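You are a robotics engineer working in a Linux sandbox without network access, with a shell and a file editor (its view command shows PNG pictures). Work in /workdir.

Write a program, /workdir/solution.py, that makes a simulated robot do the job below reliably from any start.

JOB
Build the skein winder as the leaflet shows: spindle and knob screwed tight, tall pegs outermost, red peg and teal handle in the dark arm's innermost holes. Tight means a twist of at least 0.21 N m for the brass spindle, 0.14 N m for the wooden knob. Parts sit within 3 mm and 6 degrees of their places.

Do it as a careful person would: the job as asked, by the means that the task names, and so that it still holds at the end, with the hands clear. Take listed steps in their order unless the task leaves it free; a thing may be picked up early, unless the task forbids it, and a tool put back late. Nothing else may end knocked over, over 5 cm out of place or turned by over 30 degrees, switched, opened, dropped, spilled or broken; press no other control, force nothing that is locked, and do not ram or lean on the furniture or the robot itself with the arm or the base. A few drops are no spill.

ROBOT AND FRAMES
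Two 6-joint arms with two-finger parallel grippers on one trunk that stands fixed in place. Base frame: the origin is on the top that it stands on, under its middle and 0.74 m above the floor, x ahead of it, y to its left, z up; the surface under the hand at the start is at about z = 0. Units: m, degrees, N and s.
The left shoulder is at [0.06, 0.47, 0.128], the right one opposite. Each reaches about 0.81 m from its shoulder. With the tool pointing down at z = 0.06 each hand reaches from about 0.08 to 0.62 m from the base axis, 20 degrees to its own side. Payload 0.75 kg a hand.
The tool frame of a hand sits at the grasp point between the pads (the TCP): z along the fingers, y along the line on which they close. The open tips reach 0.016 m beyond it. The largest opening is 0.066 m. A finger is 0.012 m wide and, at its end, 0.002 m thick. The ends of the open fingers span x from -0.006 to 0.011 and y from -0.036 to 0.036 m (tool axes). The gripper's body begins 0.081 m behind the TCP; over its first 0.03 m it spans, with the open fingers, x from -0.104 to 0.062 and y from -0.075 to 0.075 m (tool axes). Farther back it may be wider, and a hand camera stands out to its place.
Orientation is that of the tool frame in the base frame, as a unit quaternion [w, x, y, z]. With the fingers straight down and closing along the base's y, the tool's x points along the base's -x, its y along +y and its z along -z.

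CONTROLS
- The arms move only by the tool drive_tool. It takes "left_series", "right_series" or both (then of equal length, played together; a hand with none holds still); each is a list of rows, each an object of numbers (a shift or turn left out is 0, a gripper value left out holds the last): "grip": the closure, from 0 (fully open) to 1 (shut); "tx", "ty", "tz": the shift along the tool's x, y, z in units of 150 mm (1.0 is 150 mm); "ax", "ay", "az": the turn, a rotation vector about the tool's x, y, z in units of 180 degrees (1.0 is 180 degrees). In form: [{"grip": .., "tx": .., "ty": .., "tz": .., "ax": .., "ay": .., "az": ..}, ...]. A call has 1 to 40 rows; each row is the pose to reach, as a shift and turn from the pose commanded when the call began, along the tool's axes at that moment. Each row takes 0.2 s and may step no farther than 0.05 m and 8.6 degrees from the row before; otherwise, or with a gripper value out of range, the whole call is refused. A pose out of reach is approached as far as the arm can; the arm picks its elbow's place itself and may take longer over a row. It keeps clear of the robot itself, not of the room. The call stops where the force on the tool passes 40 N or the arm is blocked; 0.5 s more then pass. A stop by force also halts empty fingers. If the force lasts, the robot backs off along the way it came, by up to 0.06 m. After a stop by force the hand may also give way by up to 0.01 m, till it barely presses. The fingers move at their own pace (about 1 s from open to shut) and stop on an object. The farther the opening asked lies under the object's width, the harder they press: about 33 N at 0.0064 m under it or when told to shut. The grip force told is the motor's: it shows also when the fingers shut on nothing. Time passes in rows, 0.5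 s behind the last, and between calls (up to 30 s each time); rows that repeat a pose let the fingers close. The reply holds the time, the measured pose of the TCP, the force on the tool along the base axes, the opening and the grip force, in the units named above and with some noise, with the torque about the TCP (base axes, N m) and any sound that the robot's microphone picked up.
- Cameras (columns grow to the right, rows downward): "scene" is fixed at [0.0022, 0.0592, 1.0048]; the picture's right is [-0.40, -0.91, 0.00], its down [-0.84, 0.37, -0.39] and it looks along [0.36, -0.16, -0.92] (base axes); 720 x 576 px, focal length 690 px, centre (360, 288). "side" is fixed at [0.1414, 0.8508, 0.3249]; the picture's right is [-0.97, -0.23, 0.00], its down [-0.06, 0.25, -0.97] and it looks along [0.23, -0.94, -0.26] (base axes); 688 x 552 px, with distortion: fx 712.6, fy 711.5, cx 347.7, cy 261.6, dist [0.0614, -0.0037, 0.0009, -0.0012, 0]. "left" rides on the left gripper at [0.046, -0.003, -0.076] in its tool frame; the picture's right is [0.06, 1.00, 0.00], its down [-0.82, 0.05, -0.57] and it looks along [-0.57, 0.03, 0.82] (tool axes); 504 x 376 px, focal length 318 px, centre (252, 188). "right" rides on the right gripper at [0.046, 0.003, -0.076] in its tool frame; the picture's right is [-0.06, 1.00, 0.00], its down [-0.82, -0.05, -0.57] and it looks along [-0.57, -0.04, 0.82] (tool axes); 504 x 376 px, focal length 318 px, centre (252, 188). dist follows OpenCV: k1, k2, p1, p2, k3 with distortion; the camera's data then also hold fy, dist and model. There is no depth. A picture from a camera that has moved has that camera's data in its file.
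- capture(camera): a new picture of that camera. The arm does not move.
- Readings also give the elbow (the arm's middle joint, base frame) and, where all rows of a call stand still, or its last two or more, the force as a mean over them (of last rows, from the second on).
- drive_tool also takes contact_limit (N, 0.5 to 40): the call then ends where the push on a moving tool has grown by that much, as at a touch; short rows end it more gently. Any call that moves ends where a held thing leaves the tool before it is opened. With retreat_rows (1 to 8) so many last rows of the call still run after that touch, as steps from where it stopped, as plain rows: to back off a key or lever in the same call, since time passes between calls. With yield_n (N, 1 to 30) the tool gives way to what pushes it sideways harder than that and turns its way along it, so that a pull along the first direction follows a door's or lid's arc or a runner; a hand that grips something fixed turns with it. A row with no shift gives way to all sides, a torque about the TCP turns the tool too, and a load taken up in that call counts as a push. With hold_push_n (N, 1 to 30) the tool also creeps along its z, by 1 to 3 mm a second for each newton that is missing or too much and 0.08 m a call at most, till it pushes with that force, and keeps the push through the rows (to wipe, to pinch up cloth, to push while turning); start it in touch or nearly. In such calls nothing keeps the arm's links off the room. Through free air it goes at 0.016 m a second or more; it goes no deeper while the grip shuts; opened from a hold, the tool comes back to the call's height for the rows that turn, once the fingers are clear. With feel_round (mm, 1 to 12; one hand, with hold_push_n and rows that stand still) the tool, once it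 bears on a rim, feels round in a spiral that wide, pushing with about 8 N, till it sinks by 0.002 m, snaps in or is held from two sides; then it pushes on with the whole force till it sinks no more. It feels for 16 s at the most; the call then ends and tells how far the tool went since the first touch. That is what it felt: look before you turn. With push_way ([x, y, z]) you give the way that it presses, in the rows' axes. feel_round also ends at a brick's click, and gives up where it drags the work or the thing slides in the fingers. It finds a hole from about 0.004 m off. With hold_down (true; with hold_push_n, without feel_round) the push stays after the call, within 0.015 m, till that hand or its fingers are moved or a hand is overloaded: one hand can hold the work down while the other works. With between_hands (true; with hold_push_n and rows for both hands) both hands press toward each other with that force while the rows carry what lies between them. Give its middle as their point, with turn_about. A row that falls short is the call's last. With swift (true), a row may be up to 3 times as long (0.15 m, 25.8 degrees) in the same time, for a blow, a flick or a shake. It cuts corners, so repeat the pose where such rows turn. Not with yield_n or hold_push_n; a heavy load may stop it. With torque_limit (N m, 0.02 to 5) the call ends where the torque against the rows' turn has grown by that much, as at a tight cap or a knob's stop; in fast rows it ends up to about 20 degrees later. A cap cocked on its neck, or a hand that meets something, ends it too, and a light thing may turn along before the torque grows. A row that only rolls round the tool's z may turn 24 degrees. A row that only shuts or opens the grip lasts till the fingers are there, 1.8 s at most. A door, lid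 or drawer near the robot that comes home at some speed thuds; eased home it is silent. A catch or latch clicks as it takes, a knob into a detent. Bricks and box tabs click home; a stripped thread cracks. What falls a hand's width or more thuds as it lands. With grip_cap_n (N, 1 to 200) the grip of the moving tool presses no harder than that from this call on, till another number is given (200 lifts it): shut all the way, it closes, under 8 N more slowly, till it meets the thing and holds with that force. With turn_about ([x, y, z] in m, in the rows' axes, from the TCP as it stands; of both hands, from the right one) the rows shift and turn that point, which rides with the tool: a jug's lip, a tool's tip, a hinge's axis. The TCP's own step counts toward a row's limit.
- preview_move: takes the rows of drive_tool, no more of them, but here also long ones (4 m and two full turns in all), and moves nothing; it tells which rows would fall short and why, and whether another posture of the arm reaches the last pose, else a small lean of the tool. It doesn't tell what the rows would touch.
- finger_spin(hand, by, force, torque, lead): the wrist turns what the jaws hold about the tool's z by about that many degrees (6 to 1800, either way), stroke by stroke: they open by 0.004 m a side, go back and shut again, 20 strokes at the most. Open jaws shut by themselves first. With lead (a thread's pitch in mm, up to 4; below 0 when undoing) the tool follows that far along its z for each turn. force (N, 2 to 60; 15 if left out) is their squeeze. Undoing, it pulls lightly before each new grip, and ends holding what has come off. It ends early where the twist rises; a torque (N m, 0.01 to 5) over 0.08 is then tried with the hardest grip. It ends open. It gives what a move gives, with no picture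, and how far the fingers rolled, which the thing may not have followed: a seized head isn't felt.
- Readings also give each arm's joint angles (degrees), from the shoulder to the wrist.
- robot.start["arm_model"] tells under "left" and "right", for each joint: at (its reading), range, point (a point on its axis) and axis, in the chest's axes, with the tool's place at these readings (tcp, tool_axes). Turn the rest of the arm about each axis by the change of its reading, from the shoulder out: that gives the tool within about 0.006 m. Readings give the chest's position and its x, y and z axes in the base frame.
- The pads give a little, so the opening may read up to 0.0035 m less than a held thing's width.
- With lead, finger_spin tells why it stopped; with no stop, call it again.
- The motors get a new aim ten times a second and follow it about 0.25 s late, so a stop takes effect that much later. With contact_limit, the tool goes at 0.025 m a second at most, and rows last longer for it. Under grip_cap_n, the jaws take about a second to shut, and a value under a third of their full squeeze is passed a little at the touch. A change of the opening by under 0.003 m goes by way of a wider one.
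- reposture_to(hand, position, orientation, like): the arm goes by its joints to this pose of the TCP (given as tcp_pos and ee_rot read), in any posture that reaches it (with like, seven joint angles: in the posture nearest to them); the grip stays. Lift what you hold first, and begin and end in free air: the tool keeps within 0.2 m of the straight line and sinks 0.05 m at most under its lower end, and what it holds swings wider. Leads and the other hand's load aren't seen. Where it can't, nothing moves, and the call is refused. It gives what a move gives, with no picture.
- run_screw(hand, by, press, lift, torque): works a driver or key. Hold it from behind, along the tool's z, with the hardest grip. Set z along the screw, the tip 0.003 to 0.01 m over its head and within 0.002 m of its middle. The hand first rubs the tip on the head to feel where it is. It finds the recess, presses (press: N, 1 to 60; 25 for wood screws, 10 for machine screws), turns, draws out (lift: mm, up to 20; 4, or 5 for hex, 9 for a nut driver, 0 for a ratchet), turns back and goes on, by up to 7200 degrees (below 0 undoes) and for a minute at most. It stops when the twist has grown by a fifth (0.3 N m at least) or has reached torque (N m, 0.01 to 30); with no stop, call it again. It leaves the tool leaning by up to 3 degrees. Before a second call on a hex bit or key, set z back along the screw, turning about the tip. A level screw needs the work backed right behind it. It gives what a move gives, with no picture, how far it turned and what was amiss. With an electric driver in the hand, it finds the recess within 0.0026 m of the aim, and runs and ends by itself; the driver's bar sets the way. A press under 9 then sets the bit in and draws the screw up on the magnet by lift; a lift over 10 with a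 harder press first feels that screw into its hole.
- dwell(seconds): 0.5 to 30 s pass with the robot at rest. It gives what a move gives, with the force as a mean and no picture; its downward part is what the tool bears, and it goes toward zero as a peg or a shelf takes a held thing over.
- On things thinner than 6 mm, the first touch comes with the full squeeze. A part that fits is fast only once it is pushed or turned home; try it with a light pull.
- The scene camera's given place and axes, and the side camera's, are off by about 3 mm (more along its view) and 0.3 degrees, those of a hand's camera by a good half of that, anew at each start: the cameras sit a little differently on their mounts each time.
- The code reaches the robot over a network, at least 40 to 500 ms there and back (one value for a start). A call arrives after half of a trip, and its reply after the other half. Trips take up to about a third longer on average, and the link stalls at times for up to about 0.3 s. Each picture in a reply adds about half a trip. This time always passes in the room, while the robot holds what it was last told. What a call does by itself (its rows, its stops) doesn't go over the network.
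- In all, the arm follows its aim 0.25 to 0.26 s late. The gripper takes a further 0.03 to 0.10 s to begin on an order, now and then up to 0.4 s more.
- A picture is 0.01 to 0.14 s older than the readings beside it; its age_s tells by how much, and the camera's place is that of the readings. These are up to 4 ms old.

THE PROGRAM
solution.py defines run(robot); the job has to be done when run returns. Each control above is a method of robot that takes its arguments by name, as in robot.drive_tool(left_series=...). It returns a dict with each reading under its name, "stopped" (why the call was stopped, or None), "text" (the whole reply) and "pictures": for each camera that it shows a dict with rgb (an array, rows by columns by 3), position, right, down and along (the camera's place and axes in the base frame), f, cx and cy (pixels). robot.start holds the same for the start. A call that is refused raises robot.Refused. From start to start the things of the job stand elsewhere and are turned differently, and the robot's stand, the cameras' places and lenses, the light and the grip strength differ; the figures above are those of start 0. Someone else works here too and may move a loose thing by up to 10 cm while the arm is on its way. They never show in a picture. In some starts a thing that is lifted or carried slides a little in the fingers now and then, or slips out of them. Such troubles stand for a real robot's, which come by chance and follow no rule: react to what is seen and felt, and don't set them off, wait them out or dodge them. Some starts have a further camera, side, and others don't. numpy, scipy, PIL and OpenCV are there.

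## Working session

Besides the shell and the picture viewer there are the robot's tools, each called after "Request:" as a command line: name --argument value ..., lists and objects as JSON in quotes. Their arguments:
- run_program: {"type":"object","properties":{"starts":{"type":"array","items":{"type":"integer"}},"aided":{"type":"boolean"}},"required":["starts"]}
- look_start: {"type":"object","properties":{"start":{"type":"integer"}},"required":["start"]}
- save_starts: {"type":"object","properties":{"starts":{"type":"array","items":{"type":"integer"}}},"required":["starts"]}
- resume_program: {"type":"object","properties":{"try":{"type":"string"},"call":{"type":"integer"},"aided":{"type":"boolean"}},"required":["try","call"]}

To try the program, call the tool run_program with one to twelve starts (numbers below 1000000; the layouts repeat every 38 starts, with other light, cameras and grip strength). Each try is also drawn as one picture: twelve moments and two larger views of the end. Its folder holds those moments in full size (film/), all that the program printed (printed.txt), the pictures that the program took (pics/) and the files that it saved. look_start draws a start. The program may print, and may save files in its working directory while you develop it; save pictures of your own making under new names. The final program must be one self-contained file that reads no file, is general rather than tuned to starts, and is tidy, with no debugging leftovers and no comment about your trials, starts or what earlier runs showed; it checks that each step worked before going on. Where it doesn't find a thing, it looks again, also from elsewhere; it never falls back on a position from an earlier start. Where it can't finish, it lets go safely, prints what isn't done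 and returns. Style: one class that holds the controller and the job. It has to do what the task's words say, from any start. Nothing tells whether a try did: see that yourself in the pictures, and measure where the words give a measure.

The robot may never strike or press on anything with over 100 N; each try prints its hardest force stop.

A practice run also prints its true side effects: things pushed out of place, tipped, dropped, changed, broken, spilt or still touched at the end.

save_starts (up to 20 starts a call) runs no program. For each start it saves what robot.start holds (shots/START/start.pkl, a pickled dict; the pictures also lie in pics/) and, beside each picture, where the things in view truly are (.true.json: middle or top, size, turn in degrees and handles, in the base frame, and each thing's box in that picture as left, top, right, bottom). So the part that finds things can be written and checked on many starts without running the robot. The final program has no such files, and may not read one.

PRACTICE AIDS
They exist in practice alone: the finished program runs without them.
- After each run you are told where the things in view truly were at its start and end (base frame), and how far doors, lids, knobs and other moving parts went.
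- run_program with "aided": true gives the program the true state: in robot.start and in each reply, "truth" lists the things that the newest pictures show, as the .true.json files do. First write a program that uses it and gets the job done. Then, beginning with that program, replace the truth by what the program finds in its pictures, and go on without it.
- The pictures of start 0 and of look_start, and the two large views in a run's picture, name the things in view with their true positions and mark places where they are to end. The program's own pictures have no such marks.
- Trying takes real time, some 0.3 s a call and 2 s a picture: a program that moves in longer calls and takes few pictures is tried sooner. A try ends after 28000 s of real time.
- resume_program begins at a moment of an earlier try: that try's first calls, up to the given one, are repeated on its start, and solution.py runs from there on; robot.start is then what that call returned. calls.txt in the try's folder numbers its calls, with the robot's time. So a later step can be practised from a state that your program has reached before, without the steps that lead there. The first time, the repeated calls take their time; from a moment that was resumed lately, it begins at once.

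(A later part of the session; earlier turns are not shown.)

```bash
cd /workdir; cat src/a_head.py
```

```text
"""Builds the skein winder with two arms.

One Kalman filter holds the poses of all parts and the errors of arms and cameras.  It is fed by
fitting the parts' outlines to pictures, and every move is planned and corrected from it.
"""
import contextlib
import itertools
from collections import Counter
from types import SimpleNamespace

import cv2
import numpy as np
from scipy.spatial import ConvexHull, cKDTree
from scipy.spatial.transform import Rotation

MM = 0.001
DEG = np.pi / 180
HANDS = ("left", "right")
OTHER = {"left": "right", "right": "left"}


# ---------------------------------------------------------------- poses

def frame(position=(0, 0, 0), rotation=np.eye(3)):
    pose = np.eye(4)
    pose[:3, :3], pose[:3, 3] = rotation, position
    return pose


def shift(x=0.0, y=0.0, z=0.0):
    return frame((x, y, z))


def screw(twist):
    """The pose of a shift and a rotation vector."""
    return frame(twist[:3], cv2.Rodrigues(np.array(twist[3:], float))[0])


def twist_of(pose):
    return np.r_[pose[:3, 3], Rotation.from_matrix(pose[:3, :3]).as_rotvec()]


def turn(axis, angle):
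    i, j = {"x": (1, 2), "y": (2, 0), "z": (0, 1)}[axis]
    pose = np.eye(4)
    pose[i, i] = pose[j, j] = np.cos(angle)
    pose[j, i], pose[i, j] = np.sin(angle), -np.sin(angle)
    return pose


def inv(pose):
    return frame(-pose[:3, :3].T @ pose[:3, 3], pose[:3, :3].T)


def apply(pose, points):
    return np.asarray(points) @ pose[:3, :3].T + pose[:3, 3]


def adjoint(pose):
    x, y, z = pose[:3, 3]
    out = np.zeros((6, 6))
    out[:3, :3] = out[3:, 3:] = pose[:3, :3]
    out[:3, 3:] = np.array([[0, -z, y], [z, 0, -x], [-y, x, 0]]) @ pose[:3, :3]
    return out


def blend(start, end, share):
    return start @ screw(twist_of(inv(start) @ end) * share)


def heading(vector):
    return np.arctan2(vector[1], vector[0])


def wrap(angle, period=2 * np.pi):
    return (angle + period / 2) % period - period / 2


def spread(mm, degrees):
    """Standard deviations of a pose: along its axes and about them."""
    return np.r_[np.broadcast_to(mm, 3) * MM, np.broadcast_to(degrees, 3) * DEG]


def pointing(position, yaw, lean=0.0):
    """A tool that points down, leaning toward the direction yaw and closing across it."""
    return frame(position) @ turn("z", yaw) @ turn("y", np.pi - lean)


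# ---------------------------------------------------------------- the robot

SHOULDER = {"left": np.array([0.06, 0.47, 0.128]), "right": np.array([0.06, -0.47, 0.128])}
JOINT_SIGN = {"left": np.array([-1, 1, 1, -1, 1, -1]), "right": np.ones(6)}
LENS = {"left": np.array([46.45, -2.8, -76.15]) * MM, "right": np.array([46.45, 2.8, -76.15]) * MM}
UPPER_ARM, FOREARM, FOREARM_RADIUS, WRIST = np.array([0.06, 0.0, 0.3]), 0.3, 0.04, 0.2
JOINT_RANGE = np.array([[-150, -95, 26, -150, 14, -170], [150, 66, 168, 150, 122, 170]]) * DEG
DEAD_BAND = np.array([0.3, 1.5, 0.7, 0.3, 0.3, 0.3]) * DEG
ROLL_SPAN = 150 * DEG
SHOULDER_FRICTION, STIFFNESS = 1.1, 1300.0
TOUCH, SLACK = 3.5, -3.5
FULL_OPENING, FINGER_TIP = 0.066, 0.016
DRIFT = spread(0.35, 0.15)
ROW_UNITS = np.repeat([0.15, np.pi], 3)
GOOD_FIT, AMPLE_ROOM = 0.45, 0.035
TABLE = ((-0.03, -0.58), (0.74, 0.5))
BACK_OF_TABLE = 0.56
SEARCH_SPOTS = [(0.15, 0.05), (0.33, 0.05), (0.5, 0.05), (0.62, 0.2), (0.5, 0.3), (0.33, 0.3), (0.15, 0.3)]


def arm_frames(joints):
    """The frames of the six joints and of the tool, from the shoulder."""
    steps = (turn("z", joints[0]), turn("y", joints[1]), frame(UPPER_ARM) @ turn("y", joints[2] - np.pi / 2),
             shift(FOREARM) @ turn("x", joints[3]), turn("y", joints[4]), turn("x", joints[5]),
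             shift(WRIST) @ turn("y", np.pi / 2))
    return list(itertools.accumulate(steps, np.matmul))


def joint_twists(frames):
    return np.stack([adjoint(pose)[:, axis] for pose, axis in zip(frames, (5, 4, 4, 3, 4, 3))], 1)


def arm_joints(tool):
    """The joint angles for a tool pose given from the shoulder; the arm stretches toward a far one."""
    wrist = tool[:3, 3] - WRIST * tool[:3, 2]
    upper, crook = np.linalg.norm(UPPER_ARM), np.arctan2(UPPER_ARM[0], UPPER_ARM[2])
    span = np.clip(np.linalg.norm(wrist), 0.02, upper + FOREARM - 1e-6)
    rise = np.arccos((upper ** 2 + span ** 2 - FOREARM ** 2) / (2 * upper * span))
    bend = np.arccos((upper ** 2 + FOREARM ** 2 - span ** 2) / (2 * upper * FOREARM))
    waist, elbow = heading(wrist), np.pi - bend + crook
    shoulder = np.arctan2(np.hypot(*wrist[:2]), wrist[2]) - rise - crook
    rest = inv(turn("z", waist) @ turn("y", shoulder + elbow - np.pi / 2)) @ tool @ turn("y", -np.pi / 2)
    return np.array([waist, shoulder, elbow, np.arctan2(rest[1, 0], -rest[2, 0]),
                     np.arccos(np.clip(rest[0, 0], -1, 1)), np.arctan2(rest[0, 1], rest[0, 2])])


def corners(*ranges):
    return np.array(list(itertools.product(*ranges)), float) * MM


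def grid(low, high, step):
    axes = [np.linspace(a, b, int(np.ceil((b - a) / step)) + 1) for a, b in zip(low, high)]
    return np.stack(np.meshgrid(*axes), -1).reshape(-1, len(axes))


def solid(points):
    hull = ConvexHull(points)
    return SimpleNamespace(points=points[hull.vertices], planes=np.unique(hull.equations.round(6), axis=0))


def distance_to(piece, points):
    """A lower bound on the distance of the nearest of the points from a convex solid."""
    return (points @ piece.planes[:, :3].T + piece.planes[:, 3]).max(1).min()


def column(x, y, radius, height):
    return np.array([(x + radius * np.cos(a), y + radius * np.sin(a), z)
                     for a in np.arange(0, 2 * np.pi, 0.025 / max(radius, 0.025)) for z in np.arange(height, 0, -0.03)])


FINGER = (np.vstack([corners((-6, 11), (0, 3), (16,)), corners((-26, 26), (0, 27), (-45,))]),
          corners((-28, 28), (0, 45), (-45, -72)))
PALM = [solid(corners(*box)) for box in (((-30, 40), (-78, 78), (-72, -102)), ((-104, 0), (-28, 28), (-81, -140)),
                                         ((-45, 62), (-40, 40), (-81, -230)))]
TIP_EDGE = corners((-6, 6), (0,), (16,))
FINGERS = {side: [solid(piece * [1, side, 1]) for piece in FINGER] for side in (-1, 1)}
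HAND_CLOUD = np.vstack([grid(piece.points.min(0), piece.points.max(0), 0.03) for piece in PALM]
                       + [corners((-16, 16), (-20, 20), (-15,)), corners((-28, 28), (-50, 0, 50), (-50,)), TIP_EDGE])
FOREARM_CLOUD = grid((-FOREARM, -0.035, -0.035), (0, 0.035, 0.035), 0.04)


# ---------------------------------------------------------------- the parts

def bar(colour, length, width, height, notch=0.0, notch_up=True, holes=()):
    """A bar along x with its underside at z = 0, with a halving notch; holes are (x, y, radius)."""
    end, side, top, cut, mid = length / 2 * MM, width / 2 * MM, height * MM, notch / 2 * MM, height / 2 * MM
    lap = (0, mid) if notch_up else (mid, top)
    if not notch:
        outline, lap = [(-end, 0), (end, 0), (end, top), (-end, top)], (0, top)
        boxes = [((-end, -side, 0), (end, side, top))]
    else:
        outline = [(-end, 0), (end, 0), (end, top), (cut, top), (cut, mid), (-cut, mid), (-cut, top), (-end, top)]
        outline = [(x, z if notch_up else top - z) for x, z in outline]
        boxes = [((-end, -side, 0), (-cut, side, top)), ((cut, -side, 0), (end, side, top)),
                 ((-cut, -side, lap[0]), (cut, side, lap[1]))]
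    return SimpleNamespace(
        colour=colour, profile=None, outline=outline, boxes=boxes, end=end, side=side, top=top, rests=[np.eye(4)],
        halo=np.array([(x * end, y * (side + 0.007), top) for x in np.linspace(-0.9, 0.9, 7) for y in (-1, 1)]
                      + [(x * (end + d), 0, top) for x in (-1, 1) for d in (0.008, 0.016, 0.024)]),
        box=solid(corners((-length / 2, length / 2), (-width / 2, width / 2), (0, height))),
        faces=[shift(z=side if k % 2 else mid) @ turn("x", k * np.pi / 2) @ shift(z=-mid) for k in range(4)],
        rings=[(x * MM, y * MM, top if x or y else lap[1], r * MM) for x, y, r in holes],
        core=grid((-0.9 * end, -0.6 * side, 0.8 * top), (0.9 * end, 0.6 * side, 0.8 * top), 0.025),
        cloud=np.vstack([grid((low[0], low[1], high[2]), high, 0.01) for low, high in boxes]))


def leaflet():
    """A sheet that leans back, known by its twelve brown pictures on white."""
    sheet = bar("print", 297, 420, 1)
    sheet.rests = [turn("y", -62 * DEG) @ shift(sheet.end)]
    sheet.core = corners((-105, -20, 62), (-152, -51, 51, 152), (1,))
    sheet.halo = np.vstack([corners((-142, 118, 142), (-150, -75, 0, 75, 150), (1,)),
                            corners((-105, -20, 62), (-207, 207), (1,))])
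    sheet.cloud = grid((-sheet.end, -sheet.side, 0), (sheet.end, sheet.side, 0), 0.02)
    return sheet


def lying(first, second):
    """The pose of a turned part that lies on two rims, each given as (z, radius)."""
    tilt = np.pi / 2 - np.arctan2(second[1] - first[1], second[0] - first[0])
    return turn("y", tilt) @ shift(-first[1] * MM, 0, -first[0] * MM)


def turned(colour, profile, core, rests=(), bore=0.0):
    """A part turned about z; the profile is (z, radius), and the colour shows between the heights core."""
    profile = np.array([(0, 0)] + profile + [(profile[-1][0], 0)], float) * MM
    top, side = profile.max(0)
    angles = np.arange(8) * np.pi / 4
    heights = np.r_[profile[1:-1, 0], np.arange(0, top, 0.012)]
    radii = np.r_[profile[1:-1, 1], np.interp(np.arange(0, top, 0.012), *profile[1:-1].T)]
    inner = (bore * MM + side) / 2 if bore else 0.4 * side
    return SimpleNamespace(
        colour=colour, profile=profile, outline=[], boxes=[], end=side, side=side, top=top,
        box=solid(corners((-side, side), (-side, side), (0, top)) / MM),
        rings=[(0, 0, top, bore * MM)] if bore else [], rests=[np.eye(4), *rests],
        core=np.array([(inner * np.cos(a), inner * np.sin(a), z) for z in np.linspace(*core, 3) * MM for a in angles]),
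        cloud=np.array([(r * np.cos(a), r * np.sin(a), z) for z, r in zip(heights, radii) for a in angles]))


PIN = [(0, 3), (1, 3.8), (11, 3.8)]
ARM_HOLES = [(x, 0, 4.15) for x in (0, -55, 55, -95, 95, -135, 135)]
BOARD_HOLES = [(52, 55, 4.15), (52, -55, 4.15), (-20, 27.5, 4.15)]
SHAPES = {
    "foot": bar("pale", 220, 36, 20, 37, True, [(0, 0, 7)]),
    "cross foot": bar("dark", 220, 36, 20, 37, False, [(0, 0, 4.5)]),
    "pale arm": bar("pale", 300, 30, 16, 30.8, True, ARM_HOLES),
    "dark arm": bar("dark", 300, 30, 16, 30.8, False, ARM_HOLES),
    "board": bar("board", 275, 160, 18, holes=BOARD_HOLES),
    "leaflet": leaflet(),
    "spindle": turned("brass", [(0, 3), (1, 3.8), (16, 3.8), (16, 13.7), (38, 13.7), (38, 3.9), (60.5, 3.9), (60.5, 3),
                                (67, 3), (69, 1.9)], (21, 33), [lying((16, 13.7), (38, 13.7))]),
    "knob": turned("dark", [(0, 15), (12, 15), (18, 9), (20, 4)], (4, 13),
                   [shift(z=0.02) @ turn("y", np.pi), lying((0, 15), (12, 15))]),
    "red peg": turned("red", PIN + [(11, 6.5), (36, 6.5), (42, 9), (48, 5)], (17, 42),
                      [lying((11, 6.5), (42, 9))]),
    "handle": turned("teal", PIN + [(11, 7.6), (25, 7.8), (42, 11.8), (58, 12), (67, 6)], (22, 58),
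                     [lying((11, 7.6), (42, 11.8))]),
}
SHAPES["knob"].rings = [(0, 0, 0, 3.1 * MM)]
WASHERS = {"first washer": (-101, 35, 26), "second washer": (-101, -35, 26)}
TALL_PEGS = {f"tall peg {k + 1}": (x, y, 7)
             for k, (x, y) in enumerate([(52.5, 0), (112.5, 55), (112.5, 0), (112.5, -55)])}
SHAPES.update(dict.fromkeys(WASHERS, turned("white", [(0, 14), (3, 14)], (2, 3), bore=4.4)))
SHAPES.update(dict.fromkeys(TALL_PEGS, turned("tan", PIN + [(11, 7), (83, 7), (93, 9), (99, 5)],
                                              (25, 90), [lying((11, 7), (93, 9))])))
BARS = ("foot", "cross foot", "pale arm", "dark arm")
SMALL_PARTS = ("spindle", "red peg", "handle", "knob")
PEGS = (*TALL_PEGS, "red peg", "handle")


def fitting(part, on, place, gate=0, snug=4, play=4):
    """A step of the job.  Heights above the part's place, in mm: where it can first catch (gate), and how high
    it may be when it has gone in (snug) and when it has been let go (play)."""
    return SimpleNamespace(part=part, on=on, place=place, spin=np.eye(4), gate=gate * MM, snug=snug * MM,
                           play=play * MM)


def leaflet_steps():
    across = turn("z", np.pi / 2)
    holes = [*itertools.product(("pale arm", "dark arm"), (0.135, -0.135)), ("dark arm", 0.055), ("dark arm", -0.055)]
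    return [
        fitting("foot", None, None),
        fitting("cross foot", "foot", across, 20, 3, 3.5),
        fitting("spindle", "cross foot", shift(z=0.004), 16, 10, 10),
        fitting("first washer", "spindle", shift(z=0.038), 31, 6, 2.5),
        fitting("pale arm", "spindle", shift(z=0.041), 28, 3, 3.5),
        fitting("dark arm", "pale arm", across, 20, 3, 3.5),
        fitting("second washer", "spindle", shift(z=0.057), 12, 1.5, 1.5),
        fitting("knob", "spindle", shift(z=0.061), 8, 10, 10),
        *(fitting(peg, arm, shift(x, 0, 0.005), 11, 4, 5) for peg, (arm, x) in zip(PEGS, holes)),
    ]


FAINT = dict.fromkeys(TALL_PEGS, 2.5)
TIGHT = {"spindle": 0.21, "knob": 0.14}
SEARCH = MM * np.array([(0, 0), (0, 0), (0, 0), (0.7, 0), (-0.7, 0), (0, 0.7), (0, -0.7), (-1, 1), (1, 1), (1, -1),
                        (-1, -1), (0, 0), (1.5, 0), (-1.5, 0)])
WIDE_GAP, NARROW_GAP = 0.016, 0.009
PRESS_OPENING, PRESS_MOMENT = 0.003, 0.52
ARM_HEADING, ARM_SWEEP = 125 * DEG, 0.18
# Where a part is gripped along its axis, and how far the fingertips reach beyond that: by choice, and at least.
GRIPS = {"spindle": [(31, 7, 5)], "knob": [(7, 4.5, 3)], "red peg": [(42, 9, 4)], "handle": [(50, 9, 5)],
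         **dict.fromkeys(TALL_PEGS, [(93, 9, 4), (52, 7, 3), (28, 7, 3)]), **dict.fromkeys(WASHERS, [(1.5, 2.7, 1)])}


def holds_on(name):
    """The ways to hold a part, as (cost, tool pose in the part's frame)."""
    shape, holds = SHAPES[name], []
    if name in BARS:
        for lean in np.array([0, -15, -30, 15, 30]) * DEG:
            tips = pointing((shape.side + 0.017 + 0.015 * max(lean, 0), 0, 0.003 + 0.008 * abs(np.sin(lean))), 0, lean)
            holds.append((0.3 + abs(lean) + 2 * max(lean, 0), tips @ shift(z=-FINGER_TIP)))
        return [(-0.7, pointing((0, 0, 0.0022 + FINGER_TIP), 0))] * (shape.colour == "pale") + holds
    leans = sorted(range(-36, 37, 12) if name in WASHERS else range(-96, 97, 12), key=abs)
    leans += [132, -132] * (name == "knob")
    for lean, (height, *depths) in itertools.product(np.array(leans) * DEG, np.array(GRIPS[name]) * MM):
        rise = 0.003 * abs(np.sin(lean)) * (name == "knob" and abs(lean) < np.pi / 2)
        for shallow, beyond in enumerate(depths):
            hold = pointing((0, 0, height + rise), 0, lean) @ shift(z=beyond - FINGER_TIP)
            x, _, z = apply(inv(hold), [0, 0, -0.01 * (name in PEGS)]) - LENS["right"]
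            unseen = np.clip(((14 if name in PEGS else 10) - np.arctan2(-x, z) / DEG) / 4, 0, 2 + (name in PEGS))
            if name in PEGS:
                x, _, z = apply(hold, LENS["right"])
                unseen += np.clip(2 - (abs(x) * shape.top / max(z, 0.01) - shape.side) / 0.004, lean < 0, 2)
            holds.append((abs(lean) + 2 * (lean != 0 and name in TIGHT) + shallow + unseen - 3 * height, hold))
    return holds


def width_in(name, grasp):
    """How wide a part is between the fingers."""
    shape = SHAPES[name]
    return shape.top if name in BARS and abs(grasp[2, 1]) > 0.7 else 2 * shape.side


# Ranges of hue (degrees), saturation and log brightness, with the table as the neutral.
COLOURS = {
    "pale": ((0, 15), (0.22, 0.9), (-0.6, 0.6)), "dark": ((-22, 2), (0.17, 0.8), (-1.8, -0.35)),
    "board": ((-4, 10), (0.3, 0.9), (-1.3, -0.25)), "tan": ((1, 18), (0.25, 0.9), (-1.1, 0.4)),
    "brass": ((10, 30), (0.6, 3.0), (-1.6, 0.9)), "red": ((-42, -18), (0.55, 3.0), (-1.9, 0.3)),
    "teal": ((125, 178), (0.4, 3.0), (-2.0, 0.3)), "white": ((-200, 200), (-1, 0.18), (-1.3, 0.8)),
    "glint": ((12, 60), (0.06, 3.0), (0.02, 2.0)), "table": ((-200, 200), (-1, 0.16), (-9, 9)),
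    "robot": ((-200, 200), (-1, 0.17), (-5, -0.75)),
}


def outline_points(shape, eye, step):
    """Points on the edges and contours that a shape may show to an eye, and their directions."""
    points, tangents = [], []

    def line(a, b):
        a, way = np.array(a), np.subtract(b, a)
        count = max(2, int(np.linalg.norm(way) / step))
        points.append(a + np.outer((np.arange(count) + 0.5) / count, way))
        tangents.append(np.tile(way / np.linalg.norm(way), (count, 1)))

    angles = np.arange(48) * np.pi / 24
    out = np.stack([np.cos(angles), np.sin(angles), 0 * angles], 1)
    around = np.cross([0, 0, 1], out)
    for (x0, z0), (x1, z1) in zip(shape.outline, shape.outline[1:] + shape.outline[:1]):
        line((x0, -shape.side, z0), (x0, shape.side, z0))
        for y in (-shape.side, shape.side):
            line((x0, y, z0), (x1, y, z1))
    for x, y, z, radius in shape.rings:
        if (eye[2] > z) == (z > 0):
            points.append(out * radius + [x, y, z])
            tangents.append(around)
    if shape.profile is not None:
        ways = np.diff(shape.profile, axis=0)
        ways /= np.linalg.norm(ways, axis=1)[:, None]
        for k, (z, radius) in enumerate(shape.profile[1:-1], 1):
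            ring = out * radius + [0, 0, z]
            facing = [((eye - ring) * out).sum(1) * rise > (eye[2] - z) * flare for rise, flare in ways[k - 1:k + 1]]
            bend = ways[k - 1, 0] * ways[k, 1] - ways[k - 1, 1] * ways[k, 0]
            shows = (facing[0] != facing[1]) & (bend < 0) | facing[0] & facing[1] & (bend < -0.8)
            points.append(ring[shows])
            tangents.append(around[shows])
            rise, flare = ways[k]
            graze = (radius + flare / max(rise, 1e-6) * (eye[2] - z)) / (np.hypot(*eye[:2]) + 1e-9)
            if rise > 0.05 and abs(graze) < 1:
                for angle in heading(eye) + np.arccos(graze) * np.array([-1, 1]):
                    line(*[(r * np.cos(angle), r * np.sin(angle), h) for h, r in shape.profile[k:k + 2]])
    return np.vstack(points), np.vstack(tangents)


def hidden_by(shape, eye, points, skin=0.00015):
    """Which of the points the shape hides from the eye; all are given in the shape's frame."""
    rays = np.where(np.abs(points - eye) < 1e-9, 1e-9, points - eye)
    hidden = np.zeros(len(points), bool)
    for low, high in shape.boxes:
        a, b = (np.array(low) + skin - eye) / rays, (np.array(high) - skin - eye) / rays
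        enter, leave = np.minimum(a, b).max(1), np.maximum(a, b).min(1)
        hidden |= (enter < leave) & (enter < 1) & (leave > 0)
    for (z0, r0), (z1, r1) in itertools.pairwise([] if shape.profile is None else shape.profile):
        if z1 > z0:
            a, b = (z0 + skin - eye[2]) / rays[:, 2], (z1 - skin - eye[2]) / rays[:, 2]
            enter, leave = np.maximum(np.minimum(a, b), 0), np.minimum(np.maximum(a, b), 1)
            flare = (r1 - r0) / (z1 - z0)
            radius, growth = r0 - skin + flare * (eye[2] - z0), flare * rays[:, 2]
            square = (rays[:, :2] ** 2).sum(1) - growth ** 2
            linear = rays[:, :2] @ eye[:2] - radius * growth
            for t in (enter, leave, np.clip(-linear / (square + 1e-15), enter, leave)):
                hidden |= (enter < leave) & (square * t * t + 2 * linear * t + eye[:2] @ eye[:2] < radius ** 2)
    return hidden


# ---------------------------------------------------------------- pictures

def camera_pose(picture):
    left, _, right = np.linalg.svd(np.stack([picture["right"], picture["down"], picture["along"]], 1))
    return frame(picture["position"], left @ right)


def tones(rgb):
    """Log brightness and two colour contrasts."""
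    red, green, blue = np.moveaxis(np.log(rgb.astype(np.float32) + 6), -1, 0)
    return np.stack([(red + green + blue) / 3, red - blue, green - (red + blue) / 2], -1)


def colour_match(tone, colour):
    values = np.degrees(np.arctan2(tone[..., 2], tone[..., 1])), np.hypot(tone[..., 1], tone[..., 2]), tone[..., 0]
    match = 1.0
    for value, (low, high), soft in zip(values, COLOURS[colour], (6, 0.12, 0.25)):
        match = match * np.clip(np.minimum(value - low, high - value) / soft + 0.5, 0, 1)
    return match.astype(np.float32)


def sample(image, pixels, outside=0.0):
    flat = pixels.reshape(-1, pixels.shape[-2], 2).astype(np.float32)
    values = cv2.remap(image, flat, None, cv2.INTER_LINEAR, borderValue=(outside,) * 4)
    return values.reshape(pixels.shape[:-1] + image.shape[2:])


def project(view, points):
    return points[..., :2] / np.maximum(points[..., 2:], 1e-3) * view.focal + view.centre


def back_project(view, camera, pixels, height):
    """Where the rays of pixels meet a level plane."""
    rays = np.c_[(pixels - view.centre) / view.focal, np.ones(len(pixels))] @ camera[:3, :3].T
    return camera[:3, 3] + rays * ((height - camera[2, 3]) / np.minimum(rays[:, 2], -0.05))[:, None]


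def peaks(image, count, apart):
    """The pixels of the highest clear maxima."""
    rows, columns = np.nonzero((image >= cv2.dilate(image, np.ones((apart, apart)))) & (image > 0.08))
    return np.c_[columns, rows][np.argsort(-image[rows, columns])[:count]]


def pixel_motion(view, pose, points):
    """How the pixels of a body's points move with a small twist of the body."""
    seen = apply(pose, points)
    by_point = np.zeros((len(points), 2, 3))
    by_point[:, 0, 0] = by_point[:, 1, 1] = 1
    by_point[:, :, 2] = -seen[:, :2] / seen[:, 2:]
    by_shift = by_point @ pose[:3, :3] * (view.focal / seen[:, 2])[:, None, None]
    return np.concatenate([by_shift, np.cross(points[:, None], by_shift)], 2)


def contrast(rgb):
    red, green, blue = np.moveaxis(np.log(rgb + 18), -1, 0)
    return np.stack([(red + green + blue) / 3, (red - blue) * 1.2, (red + blue - 2 * green) * 0.8], -1)


def find_edges(view, pixels, normals, reach, gain):
    """The distance to the likeliest edge along each normal, and how clear that edge is."""
    steps = np.arange(-reach - 1.5, reach + 1.51, 0.5)
    across = pixels[:, None] + normals[:, None] * steps[:, None]
    along = normals[:, None, ::-1] * [-1, 1]
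    colours = sum(sample(view.rgb, np.clip(across + along * k, 0, view.size - 1)) for k in (-1, 0, 1)) / 3
    strength, slope = (np.linalg.norm(c[:, 4:] - c[:, :-4], axis=2) for c in (gain * contrast(colours), colours))
    steps = steps[2:-2]
    peak = np.zeros_like(strength)
    peak[:, 1:-1] = strength[:, 1:-1] * (strength[:, 1:-1] >= np.maximum(strength[:, 2:], strength[:, :-2]))
    best = (np.minimum(peak, 0.35) * np.exp(-0.5 * (steps / (0.6 * reach)) ** 2)).argmax(1)
    rows = np.arange(len(best))
    near = np.clip(best[:, None] + np.arange(-3, 4), 0, len(steps) - 1)
    weight = slope[rows[:, None], near]
    weight = np.maximum(weight - 0.5 * weight.max(1)[:, None], 0) + 1e-9
    return (weight * steps[near]).sum(1) / weight.sum(1), np.clip((peak[rows, best] - 0.04) / 0.12, 0, 1)


class Setback(Exception):
    """A step did not work out."""
```

```bash
cd /workdir; cat src/b_est.py
```

```text
class WinderBuilder:
    """The controller and the job."""

    def __init__(self, robot):
        self.robot = robot
        self.random = np.random.default_rng(0)
        self.reply = robot.start
        self.nodes, self.covariance = {}, np.zeros((0, 0))
        self.arms, self.neutral = {}, {}
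        self.add("scene", None, camera_pose(robot.start["pictures"]["scene"]), spread((3, 3, 7), 0.35))
        for hand in HANDS:
            arm = self.arms[hand] = SimpleNamespace(holds=None, held_width=0.0, steadies=None, push=0.0,
                                                    way=np.zeros(6))
            self.read(hand)
            arm.aim = arm.reading
            camera = camera_pose(robot.start["pictures"][hand])
            arm.mount = frame(LENS[hand], arm.reading[:3, :3].T @ camera[:3, :3])
            arm.bias = frame(apply(arm.reading, LENS[hand]) - camera[:3, 3])
            self.add(hand + " base", None, frame(SHOULDER[hand]), spread(3, 0.5))
            self.add(hand + " joints", None, np.zeros(6), np.array([1.5, 1, 1.2, 4, 2, 3.5]) * DEG)
            self.add(hand + " tool", hand, np.eye(4), DRIFT)
            self.add(hand + " camera", hand + " tool", arm.mount, spread(2.5, 0.3))
        self.start_job()

    # ------------------------------------------------------------ the filter

    def add(self, name, parent, local, sigma):
        """Enters a frame into the filter, placed in its parent's frame."""
        size = len(self.covariance)
        if name not in self.nodes:
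            self.nodes[name] = SimpleNamespace(rows=slice(size, size + 6), lost=False)
            self.covariance = np.pad(self.covariance, (0, 6))
        node = self.nodes[name]
        node.parent, node.local = parent, local
        self.covariance[node.rows] = self.covariance[:, node.rows] = 0
        self.covariance[node.rows, node.rows] = np.diag(np.square(sigma))

    def locate(self, name):
        """The pose of a frame, and how it moves with the filter's errors."""
        if name is None:
            return np.eye(4), np.zeros((6, len(self.covariance)))
        if name in HANDS:
            arm, offsets = self.arms[name], self.nodes[name + " joints"]
            base, motion = self.locate(name + " base")
            frames = arm_frames(arm.joints + offsets.local)
            motion[:, offsets.rows] = adjoint(base) @ joint_twists(frames)
            return base @ frames[-1] @ inv(frame(SHOULDER[name]) @ arm_frames(arm.joints)[-1]) @ arm.reading, motion
        node = self.nodes[name]
        pose, motion = self.locate(node.parent)
        pose = pose @ node.local
        motion[:, node.rows] = adjoint(pose)
        return pose, motion

    def pose(self, name):
        return self.locate(name)[0]

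    def relative(self, viewer, name):
        (origin, origin_motion), (pose, motion) = self.locate(viewer), self.locate(name)
        return inv(origin) @ pose, adjoint(inv(pose)) @ (motion - origin_motion)

    def attach(self, name, parent):
        """From now on the frame moves with this parent."""
        node = self.nodes[name]
        node.local, motion = self.relative(parent, name)
        node.parent = parent
        across = motion @ self.covariance
        across[:, node.rows] = across @ motion.T
        self.covariance[node.rows], self.covariance[:, node.rows] = across, across.T

    def loosen(self, name, about, sigma, keep=1.0):
        """Adds doubt along the axes of the frame about, and forgets what is known along those not kept."""
        rows = self.nodes[name].rows
        change = adjoint(inv(self.pose(name)) @ about)
        kept = change * np.asarray(keep) @ np.linalg.inv(change)
        self.covariance[rows] = kept @ self.covariance[rows]
        self.covariance[:, rows] = self.covariance[:, rows] @ kept.T
        self.covariance[rows, rows] += change * np.square(sigma) @ change.T

    def put(self, name, pose):
        node = self.nodes[name]
        node.local = inv(self.pose(node.parent)) @ pose

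    def fuse(self, viewer, name, fit):
        """Updates the filter with a fitted pose of a frame as the viewer sees it."""
        before = {key: node.local for key, node in self.nodes.items()}
        error = np.zeros(len(self.covariance))
        for _ in range(3):
            pose, motion = self.relative(viewer, name)
            cross = self.covariance @ motion.T
            gain = cross @ np.linalg.inv(np.eye(6) + fit.weight @ motion @ cross)
            error = gain @ (fit.pull - fit.weight @ (twist_of(inv(fit.pose) @ pose) - motion @ error))
            for key, node in self.nodes.items():
                step = error[node.rows]
                node.local = before[key] + step if key.endswith("joints") else before[key] @ screw(step)
        self.covariance -= gain @ fit.weight @ cross.T
        self.covariance = (self.covariance + self.covariance.T) / 2

    def surprise(self, viewer, name, fit):
        """The squared Mahalanobis distance of a fit from what the filter expects."""
        pose, motion = self.relative(viewer, name)
        doubt = motion @ self.covariance @ motion.T
        pull = fit.pull - fit.weight @ twist_of(inv(fit.pose) @ pose)
        scaled = np.linalg.solve(np.eye(6) + fit.weight @ doubt, pull)
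        return scaled @ np.linalg.solve(fit.weight + np.eye(6), pull)

    def known(self, name):
        node = self.nodes.get(name)
        return name not in SHAPES or node is not None and not node.lost and self.known(node.parent)

    def parts(self):
        return [name for name in SHAPES if self.known(name)]

    # ------------------------------------------------------------ seeing

    def view_of(self, camera, picture):
        rgb = picture["rgb"].astype(np.float32)
        view = SimpleNamespace(
            camera=camera if camera == "scene" else camera + " camera", rgb=rgb, focal=picture["f"], maps={},
            centre=np.array([picture["cx"], picture["cy"]]) - 0.5, size=np.array(rgb.shape[1::-1]))
        tone = tones(cv2.GaussianBlur(rgb, (0, 0), 0.7))
        coarse = tone[::4, ::4].reshape(-1, 3)
        plain = coarse[(np.abs(coarse[:, 1:] - self.neutral.get(camera, np.zeros(3))[1:]).max(1) < 0.25)
                       & (coarse[:, 0] > np.percentile(coarse[:, 0], 97) - 0.5)]
        if camera not in self.neutral or len(plain) > 0.15 * len(coarse):
            self.neutral[camera] = np.median(plain if len(plain) else coarse, 0)
        view.tone = tone - self.neutral[camera].astype(np.float32)
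        if camera in HANDS:
            arm = self.arms[camera]
            arm.reading = arm.bias @ camera_pose(picture) @ inv(arm.mount)
            fingers = np.zeros(rgb.shape[:2], np.uint8)
            for side in FINGERS:
                for piece in FINGERS[side]:
                    points = apply(inv(self.nodes[view.camera].local), piece.points + [0, side * arm.opening / 2, 0])
                    pixels = project(view, np.maximum(points, [-1, -1, 0.008]))
                    cv2.fillConvexPoly(fingers, cv2.convexHull(pixels.astype(np.int32)), 1)
            near = cv2.dilate(fingers, np.ones((25, 25)))
            blind = (fingers & (colour_match(view.tone - np.float32([0.5, 0, 0]), "robot") > 0.4)
                     | near & (colour_match(view.tone + np.float32([0.35, 0, 0]), "robot") > 0.4))
        else:
            blind = cv2.morphologyEx((colour_match(view.tone, "robot") > 0.4).astype(np.uint8), cv2.MORPH_OPEN,
                                     np.ones((7, 7)))
        view.blind = cv2.dilate(blind, np.ones((5, 5))).astype(np.float32)
        return view

    def edge_map(self, view, blur):
        """The picture's structure tensor at one scale."""
        if blur not in view.maps:
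            smooth = cv2.GaussianBlur(contrast(view.rgb), (0, 0), blur)
            dx, dy = (cv2.Sobel(smooth, -1, *order) * (blur / 3) for order in ((1, 0), (0, 1)))
            tensor = np.dstack([(dx * dx).sum(2), 2 * (dx * dy).sum(2), (dy * dy).sum(2)])
            view.maps[blur] = tensor * (cv2.GaussianBlur(view.blind, (0, 0), blur / 2) < 0.1)[..., None]
        return view.maps[blur]

    def colour_map(self, view, colour, blur=0):
        if (colour, blur) not in view.maps:
            if blur:
                match = cv2.GaussianBlur(self.colour_map(view, colour), (0, 0), blur)
            elif colour == "print":
                darker = cv2.morphologyEx(view.tone[..., 0], cv2.MORPH_BLACKHAT, np.ones((31, 31)))
                match = np.clip(darker / 0.2 - 0.4, 0, 1) * (1 - view.blind)
            elif colour == "brass":
                match = np.maximum(colour_match(view.tone, colour), colour_match(view.tone, "glint"))
            else:
                match = colour_match(view.tone, colour)
            view.maps[colour, blur] = match
        return view.maps[colour, blur]

    def in_sight(self, view, name, pose, others):
        """The outline and core points of a part that the picture should show, or None if they are too few."""
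        shape, eye = SHAPES[name], inv(pose)[:3, 3]
        edge, tangents = outline_points(shape, eye, max(np.linalg.norm(eye) * 4 / view.focal, MM))
        points = np.vstack([edge, shape.core])
        seen = apply(pose, points)
        pixels = project(view, seen)
        on_edge = np.arange(len(points)) < len(edge)
        front = ~on_edge
        front[on_edge] = ~hidden_by(shape, eye, edge)
        shown = front & (seen[:, 2] > 0.03) & (np.minimum(pixels, view.size - 1 - pixels).min(1) > 3)
        shown &= sample(view.blind, np.clip(pixels, -9, 9999)) < 0.01
        for other, place in others.items():
            if other != name and shown.any():
                rays = seen[shown] / np.linalg.norm(seen[shown], axis=1)[:, None]
                size = SHAPES[other].end + SHAPES[other].side + SHAPES[other].top
                if np.linalg.norm(np.cross(rays, place[:3, 3]), axis=1).min() < size:
                    shown[shown] = ~hidden_by(SHAPES[other], inv(place)[:3, 3], apply(inv(place), seen[shown]))
        chosen = np.flatnonzero(shown & on_edge)
        chosen = chosen[np.unique(np.floor(pixels[chosen] / 2) @ [1, 1000], return_index=True)[1]]
        if len(chosen) < 10:
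            return None
        ways = project(view, apply(pose, edge[chosen] + 1e-4 * tangents[chosen])) - pixels[chosen]
        normals = ways[:, ::-1] * [-1, 1] / (np.linalg.norm(ways, axis=1)[:, None] + 1e-12)
        return SimpleNamespace(points=edge[chosen], pixels=pixels[chosen], normals=normals,
                               core=points[shown & ~on_edge], share=shown[on_edge].sum() / front[on_edge].sum())

    def search(self, view, name, pose, doubt, sight):
        """Coarse to fine search, within the doubt, for the pose at which edges and colour match best."""
        thin = slice(None, None, len(sight.points) // 120 + 1)
        points, normals = np.vstack([sight.points[thin], sight.core]), sight.normals[thin]
        values, vectors = np.linalg.eigh(doubt)
        root = vectors * np.sqrt(np.maximum(values, 0))
        motion = pixel_motion(view, pose, points).reshape(-1, 6) @ root
        values, vectors = np.linalg.eigh(motion.T @ motion / len(points))
        root, reach = root @ vectors, np.sqrt(np.maximum(values, 1e-9))
        facing = np.c_[normals[:, 0] ** 2, normals[:, 0] * normals[:, 1], normals[:, 1] ** 2].astype(np.float32)
        best, width = np.zeros((1, 6)), np.full(6, 1.3)
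        for blur in (8, 4, 2, 1):
            if reach.max() < blur * 1.2 or blur > max(np.ptp(sight.pixels, axis=0).min() / 5, 2):
                continue
            tried = np.vstack([best, best[self.random.integers(len(best), size=900)]
                               + self.random.normal(size=(900, 6)) * width])
            twists = tried @ root.T
            moved = points @ Rotation.from_rotvec(twists[:, 3:]).as_matrix().transpose(0, 2, 1) + twists[:, None, :3]
            pixels = np.clip(project(view, apply(pose, moved)), -9, 9999)
            edges = (sample(self.edge_map(view, blur), pixels[:, :len(normals)]) * facing).sum(2)
            edges = np.sqrt(np.maximum(edges, 0)) * FAINT.get(name, 1)
            score = np.minimum(edges / 0.3, 1).mean(1) - 0.004 * (tried ** 2).sum(1)
            if len(sight.core):
                colours = sample(self.colour_map(view, SHAPES[name].colour, blur), pixels[:, len(normals):], 0.3)
                score += 0.5 * colours.mean(1)
            best, width = tried[np.argsort(-score)[:25]], np.minimum(0.8 * blur / reach, 0.6)
        return pose @ screw(root @ best[0])

    def fit(self, view, name, expected, doubt, others):
        """Fits a part's outline to a picture, starting from a pose expected with this covariance."""
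        sight = self.in_sight(view, name, expected, others)
        if sight is None:
            return None
        pose = self.search(view, name, expected, doubt, sight)
        for reach in (4, 3, 2):
            sight = self.in_sight(view, name, pose, others)
            if sight is None:
                return None
            offsets, clear = find_edges(view, sight.pixels, sight.normals, reach, FAINT.get(name, 1))
            motion = np.einsum("ni,nij->nj", sight.normals, pixel_motion(view, pose, sight.points))
            away, step = twist_of(inv(expected) @ pose), np.zeros(6)
            for softness in (reach / 2, reach / 4, reach / 5, reach / 5):
                trust = clear / (1 + ((offsets - motion @ step) / softness) ** 2) / (0.25 + len(offsets) / 250)
                weight, pull = motion.T * trust @ motion, motion.T * trust @ offsets
                step = np.linalg.solve(np.eye(6) + doubt @ weight, doubt @ pull - away)
            pose = pose @ screw(step)
        middle = sight.points.mean(0)
        ray = np.r_[middle - inv(pose)[:3, 3], 0, 0, 0] * 0.1 * MM / np.linalg.norm(sight.points.std(0))
        change = adjoint(frame(middle))
        floor = change * spread(0.08 + 0.3 * np.linalg.norm(pose[:3, 3]), 0.12) ** 2 @ change.T + np.outer(ray, ray)
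        damp = np.linalg.inv(np.eye(6) + weight @ floor)
        edges = (clear * np.exp(-0.5 * ((offsets - motion @ step) / 0.6) ** 2)).mean()
        colours = self.colour_map(view, SHAPES[name].colour)
        colour = sample(colours, project(view, apply(pose, sight.core))).mean() if len(sight.core) else 0.4
        edges *= 1.25 if name == "spindle" else 1
        return SimpleNamespace(pose=pose, weight=damp @ weight, pull=damp @ (pull - weight @ step), edges=edges,
                               colour=colour, count=len(offsets), share=sight.share,
                               score=edges * min(1, 0.2 + 2 * colour if name in WASHERS else 0.65 + colour))

    def others_in(self, view):
        camera = inv(self.pose(view.camera))
        return {name: camera @ self.pose(name) for name in self.parts()}

    def refit(self, view, name, boldness):
        """Fits a known part, allowing for its having got out of place."""
        known = self.covariance.copy()
        self.shake(name, boldness)
        expected, motion = self.relative(view.camera, name)
        doubt, self.covariance = motion @ self.covariance @ motion.T, known
        return self.fit(view, name, expected, doubt, self.others_in(view))

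    def track(self, view, name, boldness=1.0):
        """Updates a part from a picture: True if it is seen, False if it is missing, None if out of sight."""
        fit = self.refit(view, name, boldness)
        self.noted(view, name, fit)
        if fit is None or fit.share < 0.15 and fit.count < (20 if fit.score > 0.75 else 40):
            return None
        moved = self.surprise(view.camera, name, fit) > 16
        if fit.score < GOOD_FIT + 0.15 * moved - 0.12 * bool(self.holder_of(name)):
            return False if fit.share > 0.4 else None
        if moved:
            self.shake(name, 2 * boldness)
        self.fuse(view.camera, name, fit)
        return True

    def noted(self, view, name, fit):
        pass

    def shake(self, name, boldness=1.0):
        """Allows for the ways in which a part, and all that it rests on, can get out of place unnoticed."""
        node, pose = self.nodes[name], self.pose(name)
        if node.parent is None:
            self.loosen(name, frame(pose[:3, 3]), spread((2, 2, 0), (0, 0, 1.5)) * boldness)
        elif node.parent.endswith("tool"):
            self.loosen(name, self.pose(node.parent), spread((1.5, 0, 2), (0.3, 2, 0.3)) * boldness)
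        else:
            self.loosen(name, pose, spread(0.2, np.array([1, 1, 3]) * boldness if name == "pale arm" else 0.25))
            self.shake(node.parent, boldness)

    def take_in(self, view):
        """Updates all parts that a picture shows, the largest first; tells which of them were seen."""
        others = self.others_in(view)
        sights = {name: self.in_sight(view, name, pose, others) for name, pose in others.items() if name != "leaflet"}
        names = sorted((name for name in sights if sights[name]), key=lambda name: -len(sights[name].points))
        seen = {name: self.track(view, name) for name in names}
        if any(seen.values()):
            seen.update({name: self.track(view, name) for name in names if seen[name] is False})
        return seen

    def look(self, camera):
        view = self.view_of(camera, self.robot.capture(camera=camera)["pictures"][camera])
        view.seen = self.take_in(view)
        return view

    def read(self, hand):
        arm, (w, x, y, z) = self.arms[hand], self.reply[hand + "_ee_rot"]
        arm.reading = frame(self.reply[hand + "_tcp_pos"], Rotation.from_quat([x, y, z, w]).as_matrix())
        arm.joints = np.delete(self.reply[hand + "_joint angles"], 2) * DEG * JOINT_SIGN[hand]
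        arm.opening = self.reply[hand + "_gripper_width"]

    def drift(self, hand, distance):
        """The arm's unexplained error changes as the arm moves."""
        node, kept = self.nodes[hand + " tool"], np.exp(-distance / 0.2)
        node.local = screw(twist_of(node.local) * kept)
        self.loosen(hand + " tool", self.pose(hand + " tool"), DRIFT * np.sqrt(1 - kept ** 2), kept)
```

```bash
cd /workdir; cat src/c_find.py
```

```text
    # ------------------------------------------------------------ finding things anew

    def covered(self, view, names):
        """The pixels that these parts fill."""
        mask, others = np.zeros(view.blind.shape, np.uint8), self.others_in(view)
        for name in names:
            cloud = SHAPES[name].cloud
            seen = apply(others[name], cloud if SHAPES[name].profile is not None
                         else np.vstack([cloud, cloud * [1, 1, 0]]))
            seen = seen[seen[:, 2] > 0.02]
            if len(seen):
                cv2.fillConvexPoly(mask, cv2.convexHull(project(view, seen).round().astype(np.int32)), 1)
        return cv2.dilate(mask, np.ones((3, 3)))

    def free_colour(self, view, name):
        """Where the part's colour shows and no other known part accounts for it.

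        The board has the colour of the tall pegs, so a lost one is sought there last."""
        on_board = name not in (*BARS, *TALL_PEGS) or name in TALL_PEGS and name in self.elusive
        known = [other for other in self.parts() if other != name and not (other == "board" and on_board)]
        return self.colour_map(view, SHAPES[name].colour) * (1 - self.covered(view, known))

    def strange(self, view, name):
        """Where the picture shows neither the table nor another known part."""
        known = [other for other in self.parts() if other != name]
        return (1 - self.colour_map(view, "table")) * (1 - self.covered(view, known))

    def large_guesses(self, view, name, floor):
        """The likeliest poses of a bar, the board or the leaflet, by colour inside and none around."""
        shape, camera, sheet = SHAPES[name], inv(self.pose(view.camera)), name == "leaflet"
        match = cv2.GaussianBlur(self.free_colour(view, name), (0, 0), 3 if sheet else 1)
        places = grid((*TABLE[0], floor), (*TABLE[1], floor), 0.012 if sheet else 0.006)
        if not sheet:
            middle = project(view, apply(camera, places + [0, 0, shape.top]))
            places = places[sample(cv2.dilate(match, np.ones((5, 5))), np.clip(middle[:, None], -9, 9999))[:, 0] > 0.4]
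        core, found = shape.core[::len(shape.core) // 30 + 1], []
        for yaw in np.arange(-9, 10, 3) * DEG if sheet else np.arange(-90, 90, 3) * DEG:
            rest = turn("z", yaw) @ shape.rests[0]
            points = apply(camera, places)[:, None] + apply(rest, np.vstack([core, shape.halo])) @ camera[:3, :3].T
            if len(places):
                values = sample(match, np.clip(project(view, points), -9, 9999), 0.1)
                score = values[:, :len(core)].mean(1) - values[:, len(core):].mean(1)
                found += [(score[k], frame(places[k]) @ rest) for k in np.argsort(-score)[:30]]
        guesses = []
        for score, pose in sorted(found, key=lambda item: -item[0]):
            if score > 0.1 and all(np.linalg.norm((pose - other)[:3, 3]) > 0.025 for other in guesses):
                guesses.append(pose)
        return guesses[:10] * 4 if sheet else guesses[:4] * 2

    def small_guesses(self, view, name):
        """Poses in which a small part might rest, at the likeliest spots of its colour."""
        shape, camera = SHAPES[name], self.pose(view.camera)
        match, middle = self.free_colour(view, name), shape.core.mean(0)
        size = max(shape.side, shape.top / 6) * view.focal / camera[2, 3]
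        if name == "knob":
            darker = cv2.morphologyEx(view.tone[..., 0], cv2.MORPH_BLACKHAT, np.ones((int(3 * size) | 1,) * 2))
            match = match * np.clip(darker / 0.3, 0, 1)
        around = np.maximum(match, self.strange(view, name))
        spots = cv2.GaussianBlur(match, (0, 0), 0.5 * size) - cv2.GaussianBlur(around, (0, 0), 1.8 * size)
        pixels = peaks(spots, 40, int(3 * size) | 1)
        places = back_project(view, camera, pixels, middle[2])
        inside = ((places[:, :2] > TABLE[0]) & (places[:, :2] < TABLE[1])).all(1)
        guesses = []
        for pixel in pixels[inside][:5 if name == "knob" else 3]:
            for rest in shape.rests:
                for yaw in np.arange(0, 360, 360 if abs(rest[2, 2]) > 0.9 else 30) * DEG:
                    pose = turn("z", yaw) @ rest
                    centre = apply(pose, middle)
                    floor = self.floor_at(back_project(view, camera, pixel[None], centre[2] + 0.018)[0])
                    place = back_project(view, camera, pixel[None], centre[2] + floor)[0]
                    guesses.append(shift(*(place - centre)[:2], floor) @ pose)
        return guesses

    def floor_at(self, point):
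        if "board" not in self.parts():
            return 0.0
        x, y, _ = np.abs(apply(inv(self.pose("board")), point))
        return SHAPES["board"].top if x < SHAPES["board"].end and y < SHAPES["board"].side else 0.0

    def may_have_rolled(self, name):
        """Whether this is a loose bar that has been handled, so that it may lie on any of its faces."""
        return name in BARS and name in self.last_seen and name not in self.built

    def footprint(self, name):
        """The pose that a bar would have if it lay the right way up where it lies."""
        pose = self.pose(name)
        return pose @ inv(max(SHAPES[name].faces, key=lambda face: face[2, :3] @ pose[2, :3]))

    def seek(self, view, name, floor=0.0):
        """The best fit of a part that may rest anywhere in the picture, or None."""
        shape = SHAPES[name]
        large = shape.profile is None
        camera, motion = self.locate(view.camera)
        others, best = self.others_in(view), None
        match = self.free_colour(view, name) if large else self.strange(view, name)
        guesses = self.large_guesses(view, name, floor) if large else self.small_guesses(view, name)
        stocked = name in self.nodes and self.nodes[name].parent == "board"
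        loose = self.known(name) and self.nodes[name].parent is None
        if self.may_have_rolled(name):
            guesses = [self.footprint(name)] * loose + guesses[:4]
            guesses = [pose @ face for pose in guesses for face in shape.faces]
        elif stocked or loose and not large:
            guesses.insert(0, self.pose(name))
        for count, pose in enumerate(guesses):
            if large and name in self.nodes and self.pose(name)[:3, 0] @ pose[:3, 0] < 0:
                pose = pose @ turn("z", np.pi)
            about = frame(apply(pose, shape.core.mean(0)))
            reach = max(3, 0.08 * shape.top / MM)
            sigma = spread((6, 6, 0.1), (0.05, 0.05, 2)) if large else spread((reach, reach, 0.2), (0.3, 0.3, 12))
            if name == "leaflet":
                sigma = spread((8, 8, 3), (0.5, 2, 2))
            change, shake = adjoint(inv(pose) @ about) * sigma, adjoint(inv(pose)) @ motion
            fit = self.fit(view, name, inv(camera) @ pose, change @ change.T + shake @ self.covariance @ shake.T,
                           others)
            if fit is None or fit.share < 0.4:
                continue
            body = shape.box.points if self.may_have_rolled(name) else shape.cloud
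            hull = cv2.convexHull(project(view, apply(fit.pose, body)).round().astype(np.int32))
            inside = cv2.fillConvexPoly(np.zeros(match.shape, np.uint8), hull, 1)
            ring = cv2.dilate(inside, np.ones((11, 11))) > cv2.dilate(inside, np.ones((3, 3)))
            likeness = min(1, 0.3 + fit.colour) * (1 - 0.8 * match[ring].mean())
            fit.merit = fit.edges * (fit.edges ** 3 if name == "leaflet" else likeness)
            fit.merit *= 0.8 ** sum(np.linalg.norm((about - spot)[:2, 3]) < 0.015 for spot in self.mirages[name])
            self.noted(view, name, fit)
            if fit.merit > (best.merit if best else GOOD_FIT - 0.05):
                best, fit.guess, fit.about, fit.sigma = fit, pose, about, sigma
                fit.parent = "board" if stocked and count == 0 else None
        return best

    def find(self, view, name):
        """Enters a part anew if the picture shows it anywhere."""
        fit = self.seek(view, name)
        if fit:
            self.add(name, fit.parent, inv(self.pose(fit.parent)) @ fit.guess, np.zeros(6))
            self.nodes[name].lost = False
            self.loosen(name, fit.about, fit.sigma * [2, 2, 1, 1, 1, 1])
            self.fuse(view.camera, name, fit)
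        return bool(fit)

    def find_slipped(self, view, name):
        """Tracks a held part that has swung about the pads or slid between them; tells whether it is seen."""
        node, pads = self.nodes[name], shift(z=0.008)
        best = GOOD_FIT + 0.1, node.local
        for node.local in [pads @ turn("y", swing) @ inv(pads) @ node.local for swing in np.arange(-48, 49, 6) * DEG]:
            fit = self.refit(view, name, 2)
            if fit and fit.score > best[0]:
                best = fit.score, node.local
        node.local = best[1]
        self.shake(name, 2)
        return any(self.track(view, name, boldness) for boldness in (2, 4, 8, 16))

    def lose(self, name):
        """The part is not where it was thought to be; what looked like it there counts less from now on."""
        self.nodes[name].lost = True
        self.mirages[name].append(frame(self.middle_of(name)))

    def middle_of(self, name):
        return apply(self.pose(name), SHAPES[name].core.mean(0))

    def find_winder(self, view):
        """Finds the winder by its uppermost bar, if it is not where it was."""
        top = [name for name in self.built if name in BARS][-1]
        if view.seen.get(top) is not False:
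            return
        was, self.nodes["foot"].lost = self.pose(top), True
        fit = self.seek(view, top, was[2, 3])
        self.nodes["foot"].lost = False
        if fit:
            now = self.pose(view.camera) @ fit.pose
            spun = turn("z", heading(now[:3, 0]) - heading(was[:3, 0]))
            if "pale arm" in self.built and np.linalg.norm((now - was)[:2, 3]) < 0.015:
                self.add("pale arm", "spindle", spun @ self.nodes["pale arm"].local, spread(0.3, (1, 1, 2)))
                spun = np.eye(4)
            moved = shift(*now[:2, 3]) @ spun @ shift(*-was[:2, 3])
            self.add("foot", None, moved @ self.pose("foot"), spread((4, 4, 0.1), (0.05, 0.05, 2)))
            view.seen = self.take_in(view)

    def stock_board(self, view):
        """Enters the washers and tall pegs, which stand at the board's two ends."""
        white, seen = self.colour_map(view, "white", 1), inv(self.pose(view.camera)) @ self.pose("board")
        washers = np.array(list(WASHERS.values())) * MM
        ends = [sample(white, project(view, apply(seen, washers * [way, 1, 1] + [0, 0.008, 0.003]))).sum()
                for way in (1, -1)]
        if ends[1] > ends[0]:
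            self.add("board", None, self.pose("board") @ turn("z", np.pi), spread((4, 4, 0.1), (0.05, 0.05, 1)))
        for name, place in {**WASHERS, **TALL_PEGS}.items():
            self.add(name, "board", frame(np.array(place) * MM), spread(0.5, 0.5))

    def find_all(self, view):
        """Searches a picture for every thing whose place is not known; tells which are still missing."""
        for name in ("leaflet", "board") + BARS[::-1] + tuple(WASHERS) + tuple(TALL_PEGS) + SMALL_PARTS:
            new = name not in self.nodes
            if name not in (*WASHERS, *TALL_PEGS) if new else self.nodes[name].lost:
                if self.find(view, name) and new and name == "board":
                    self.stock_board(view)

    def map_clutter(self, view):
        """Points on the things that are no part of the job: each as tall as the scene picture allows."""
        grey = cv2.GaussianBlur(view.tone[..., 0], (0, 0), 1.2)
        marked = (cv2.morphologyEx(grey, cv2.MORPH_GRADIENT, np.ones((3, 3))) > 0.09)
        marked = (marked | (self.colour_map(view, "table") < 0.3)).astype(np.uint8)
        pixels = np.argwhere(view.blind)
        robot = pixels[back_project(view, self.pose("scene"), pixels[:, ::-1], 0)[:, 0] < BACK_OF_TABLE]
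        explained = self.covered(view, self.parts())
        explained[tuple(robot.T)] = 1
        marked[cv2.dilate(explained, np.ones((13, 13))) > 0] = 0
        for operation, size in ((cv2.MORPH_CLOSE, 21), (cv2.MORPH_OPEN, 13)):
            marked = cv2.morphologyEx(marked, operation, cv2.getStructuringElement(cv2.MORPH_ELLIPSE, (size, size)))
        points = grid((0.1, -0.56, 0), (0.74, 0.56, 0), 0.012)[:, None] + np.outer(np.arange(10) * 0.02, [0, 0, 1])
        pixels = np.clip(project(view, apply(inv(self.pose("scene")), points)), 0, view.size - 1)
        filled = np.logical_and.accumulate(sample(marked, pixels) > 0, 1)
        self.clutter = points[filled & (points[..., 2] < np.where(points[..., 0] > BACK_OF_TABLE, 0.19, 0.07))]
```

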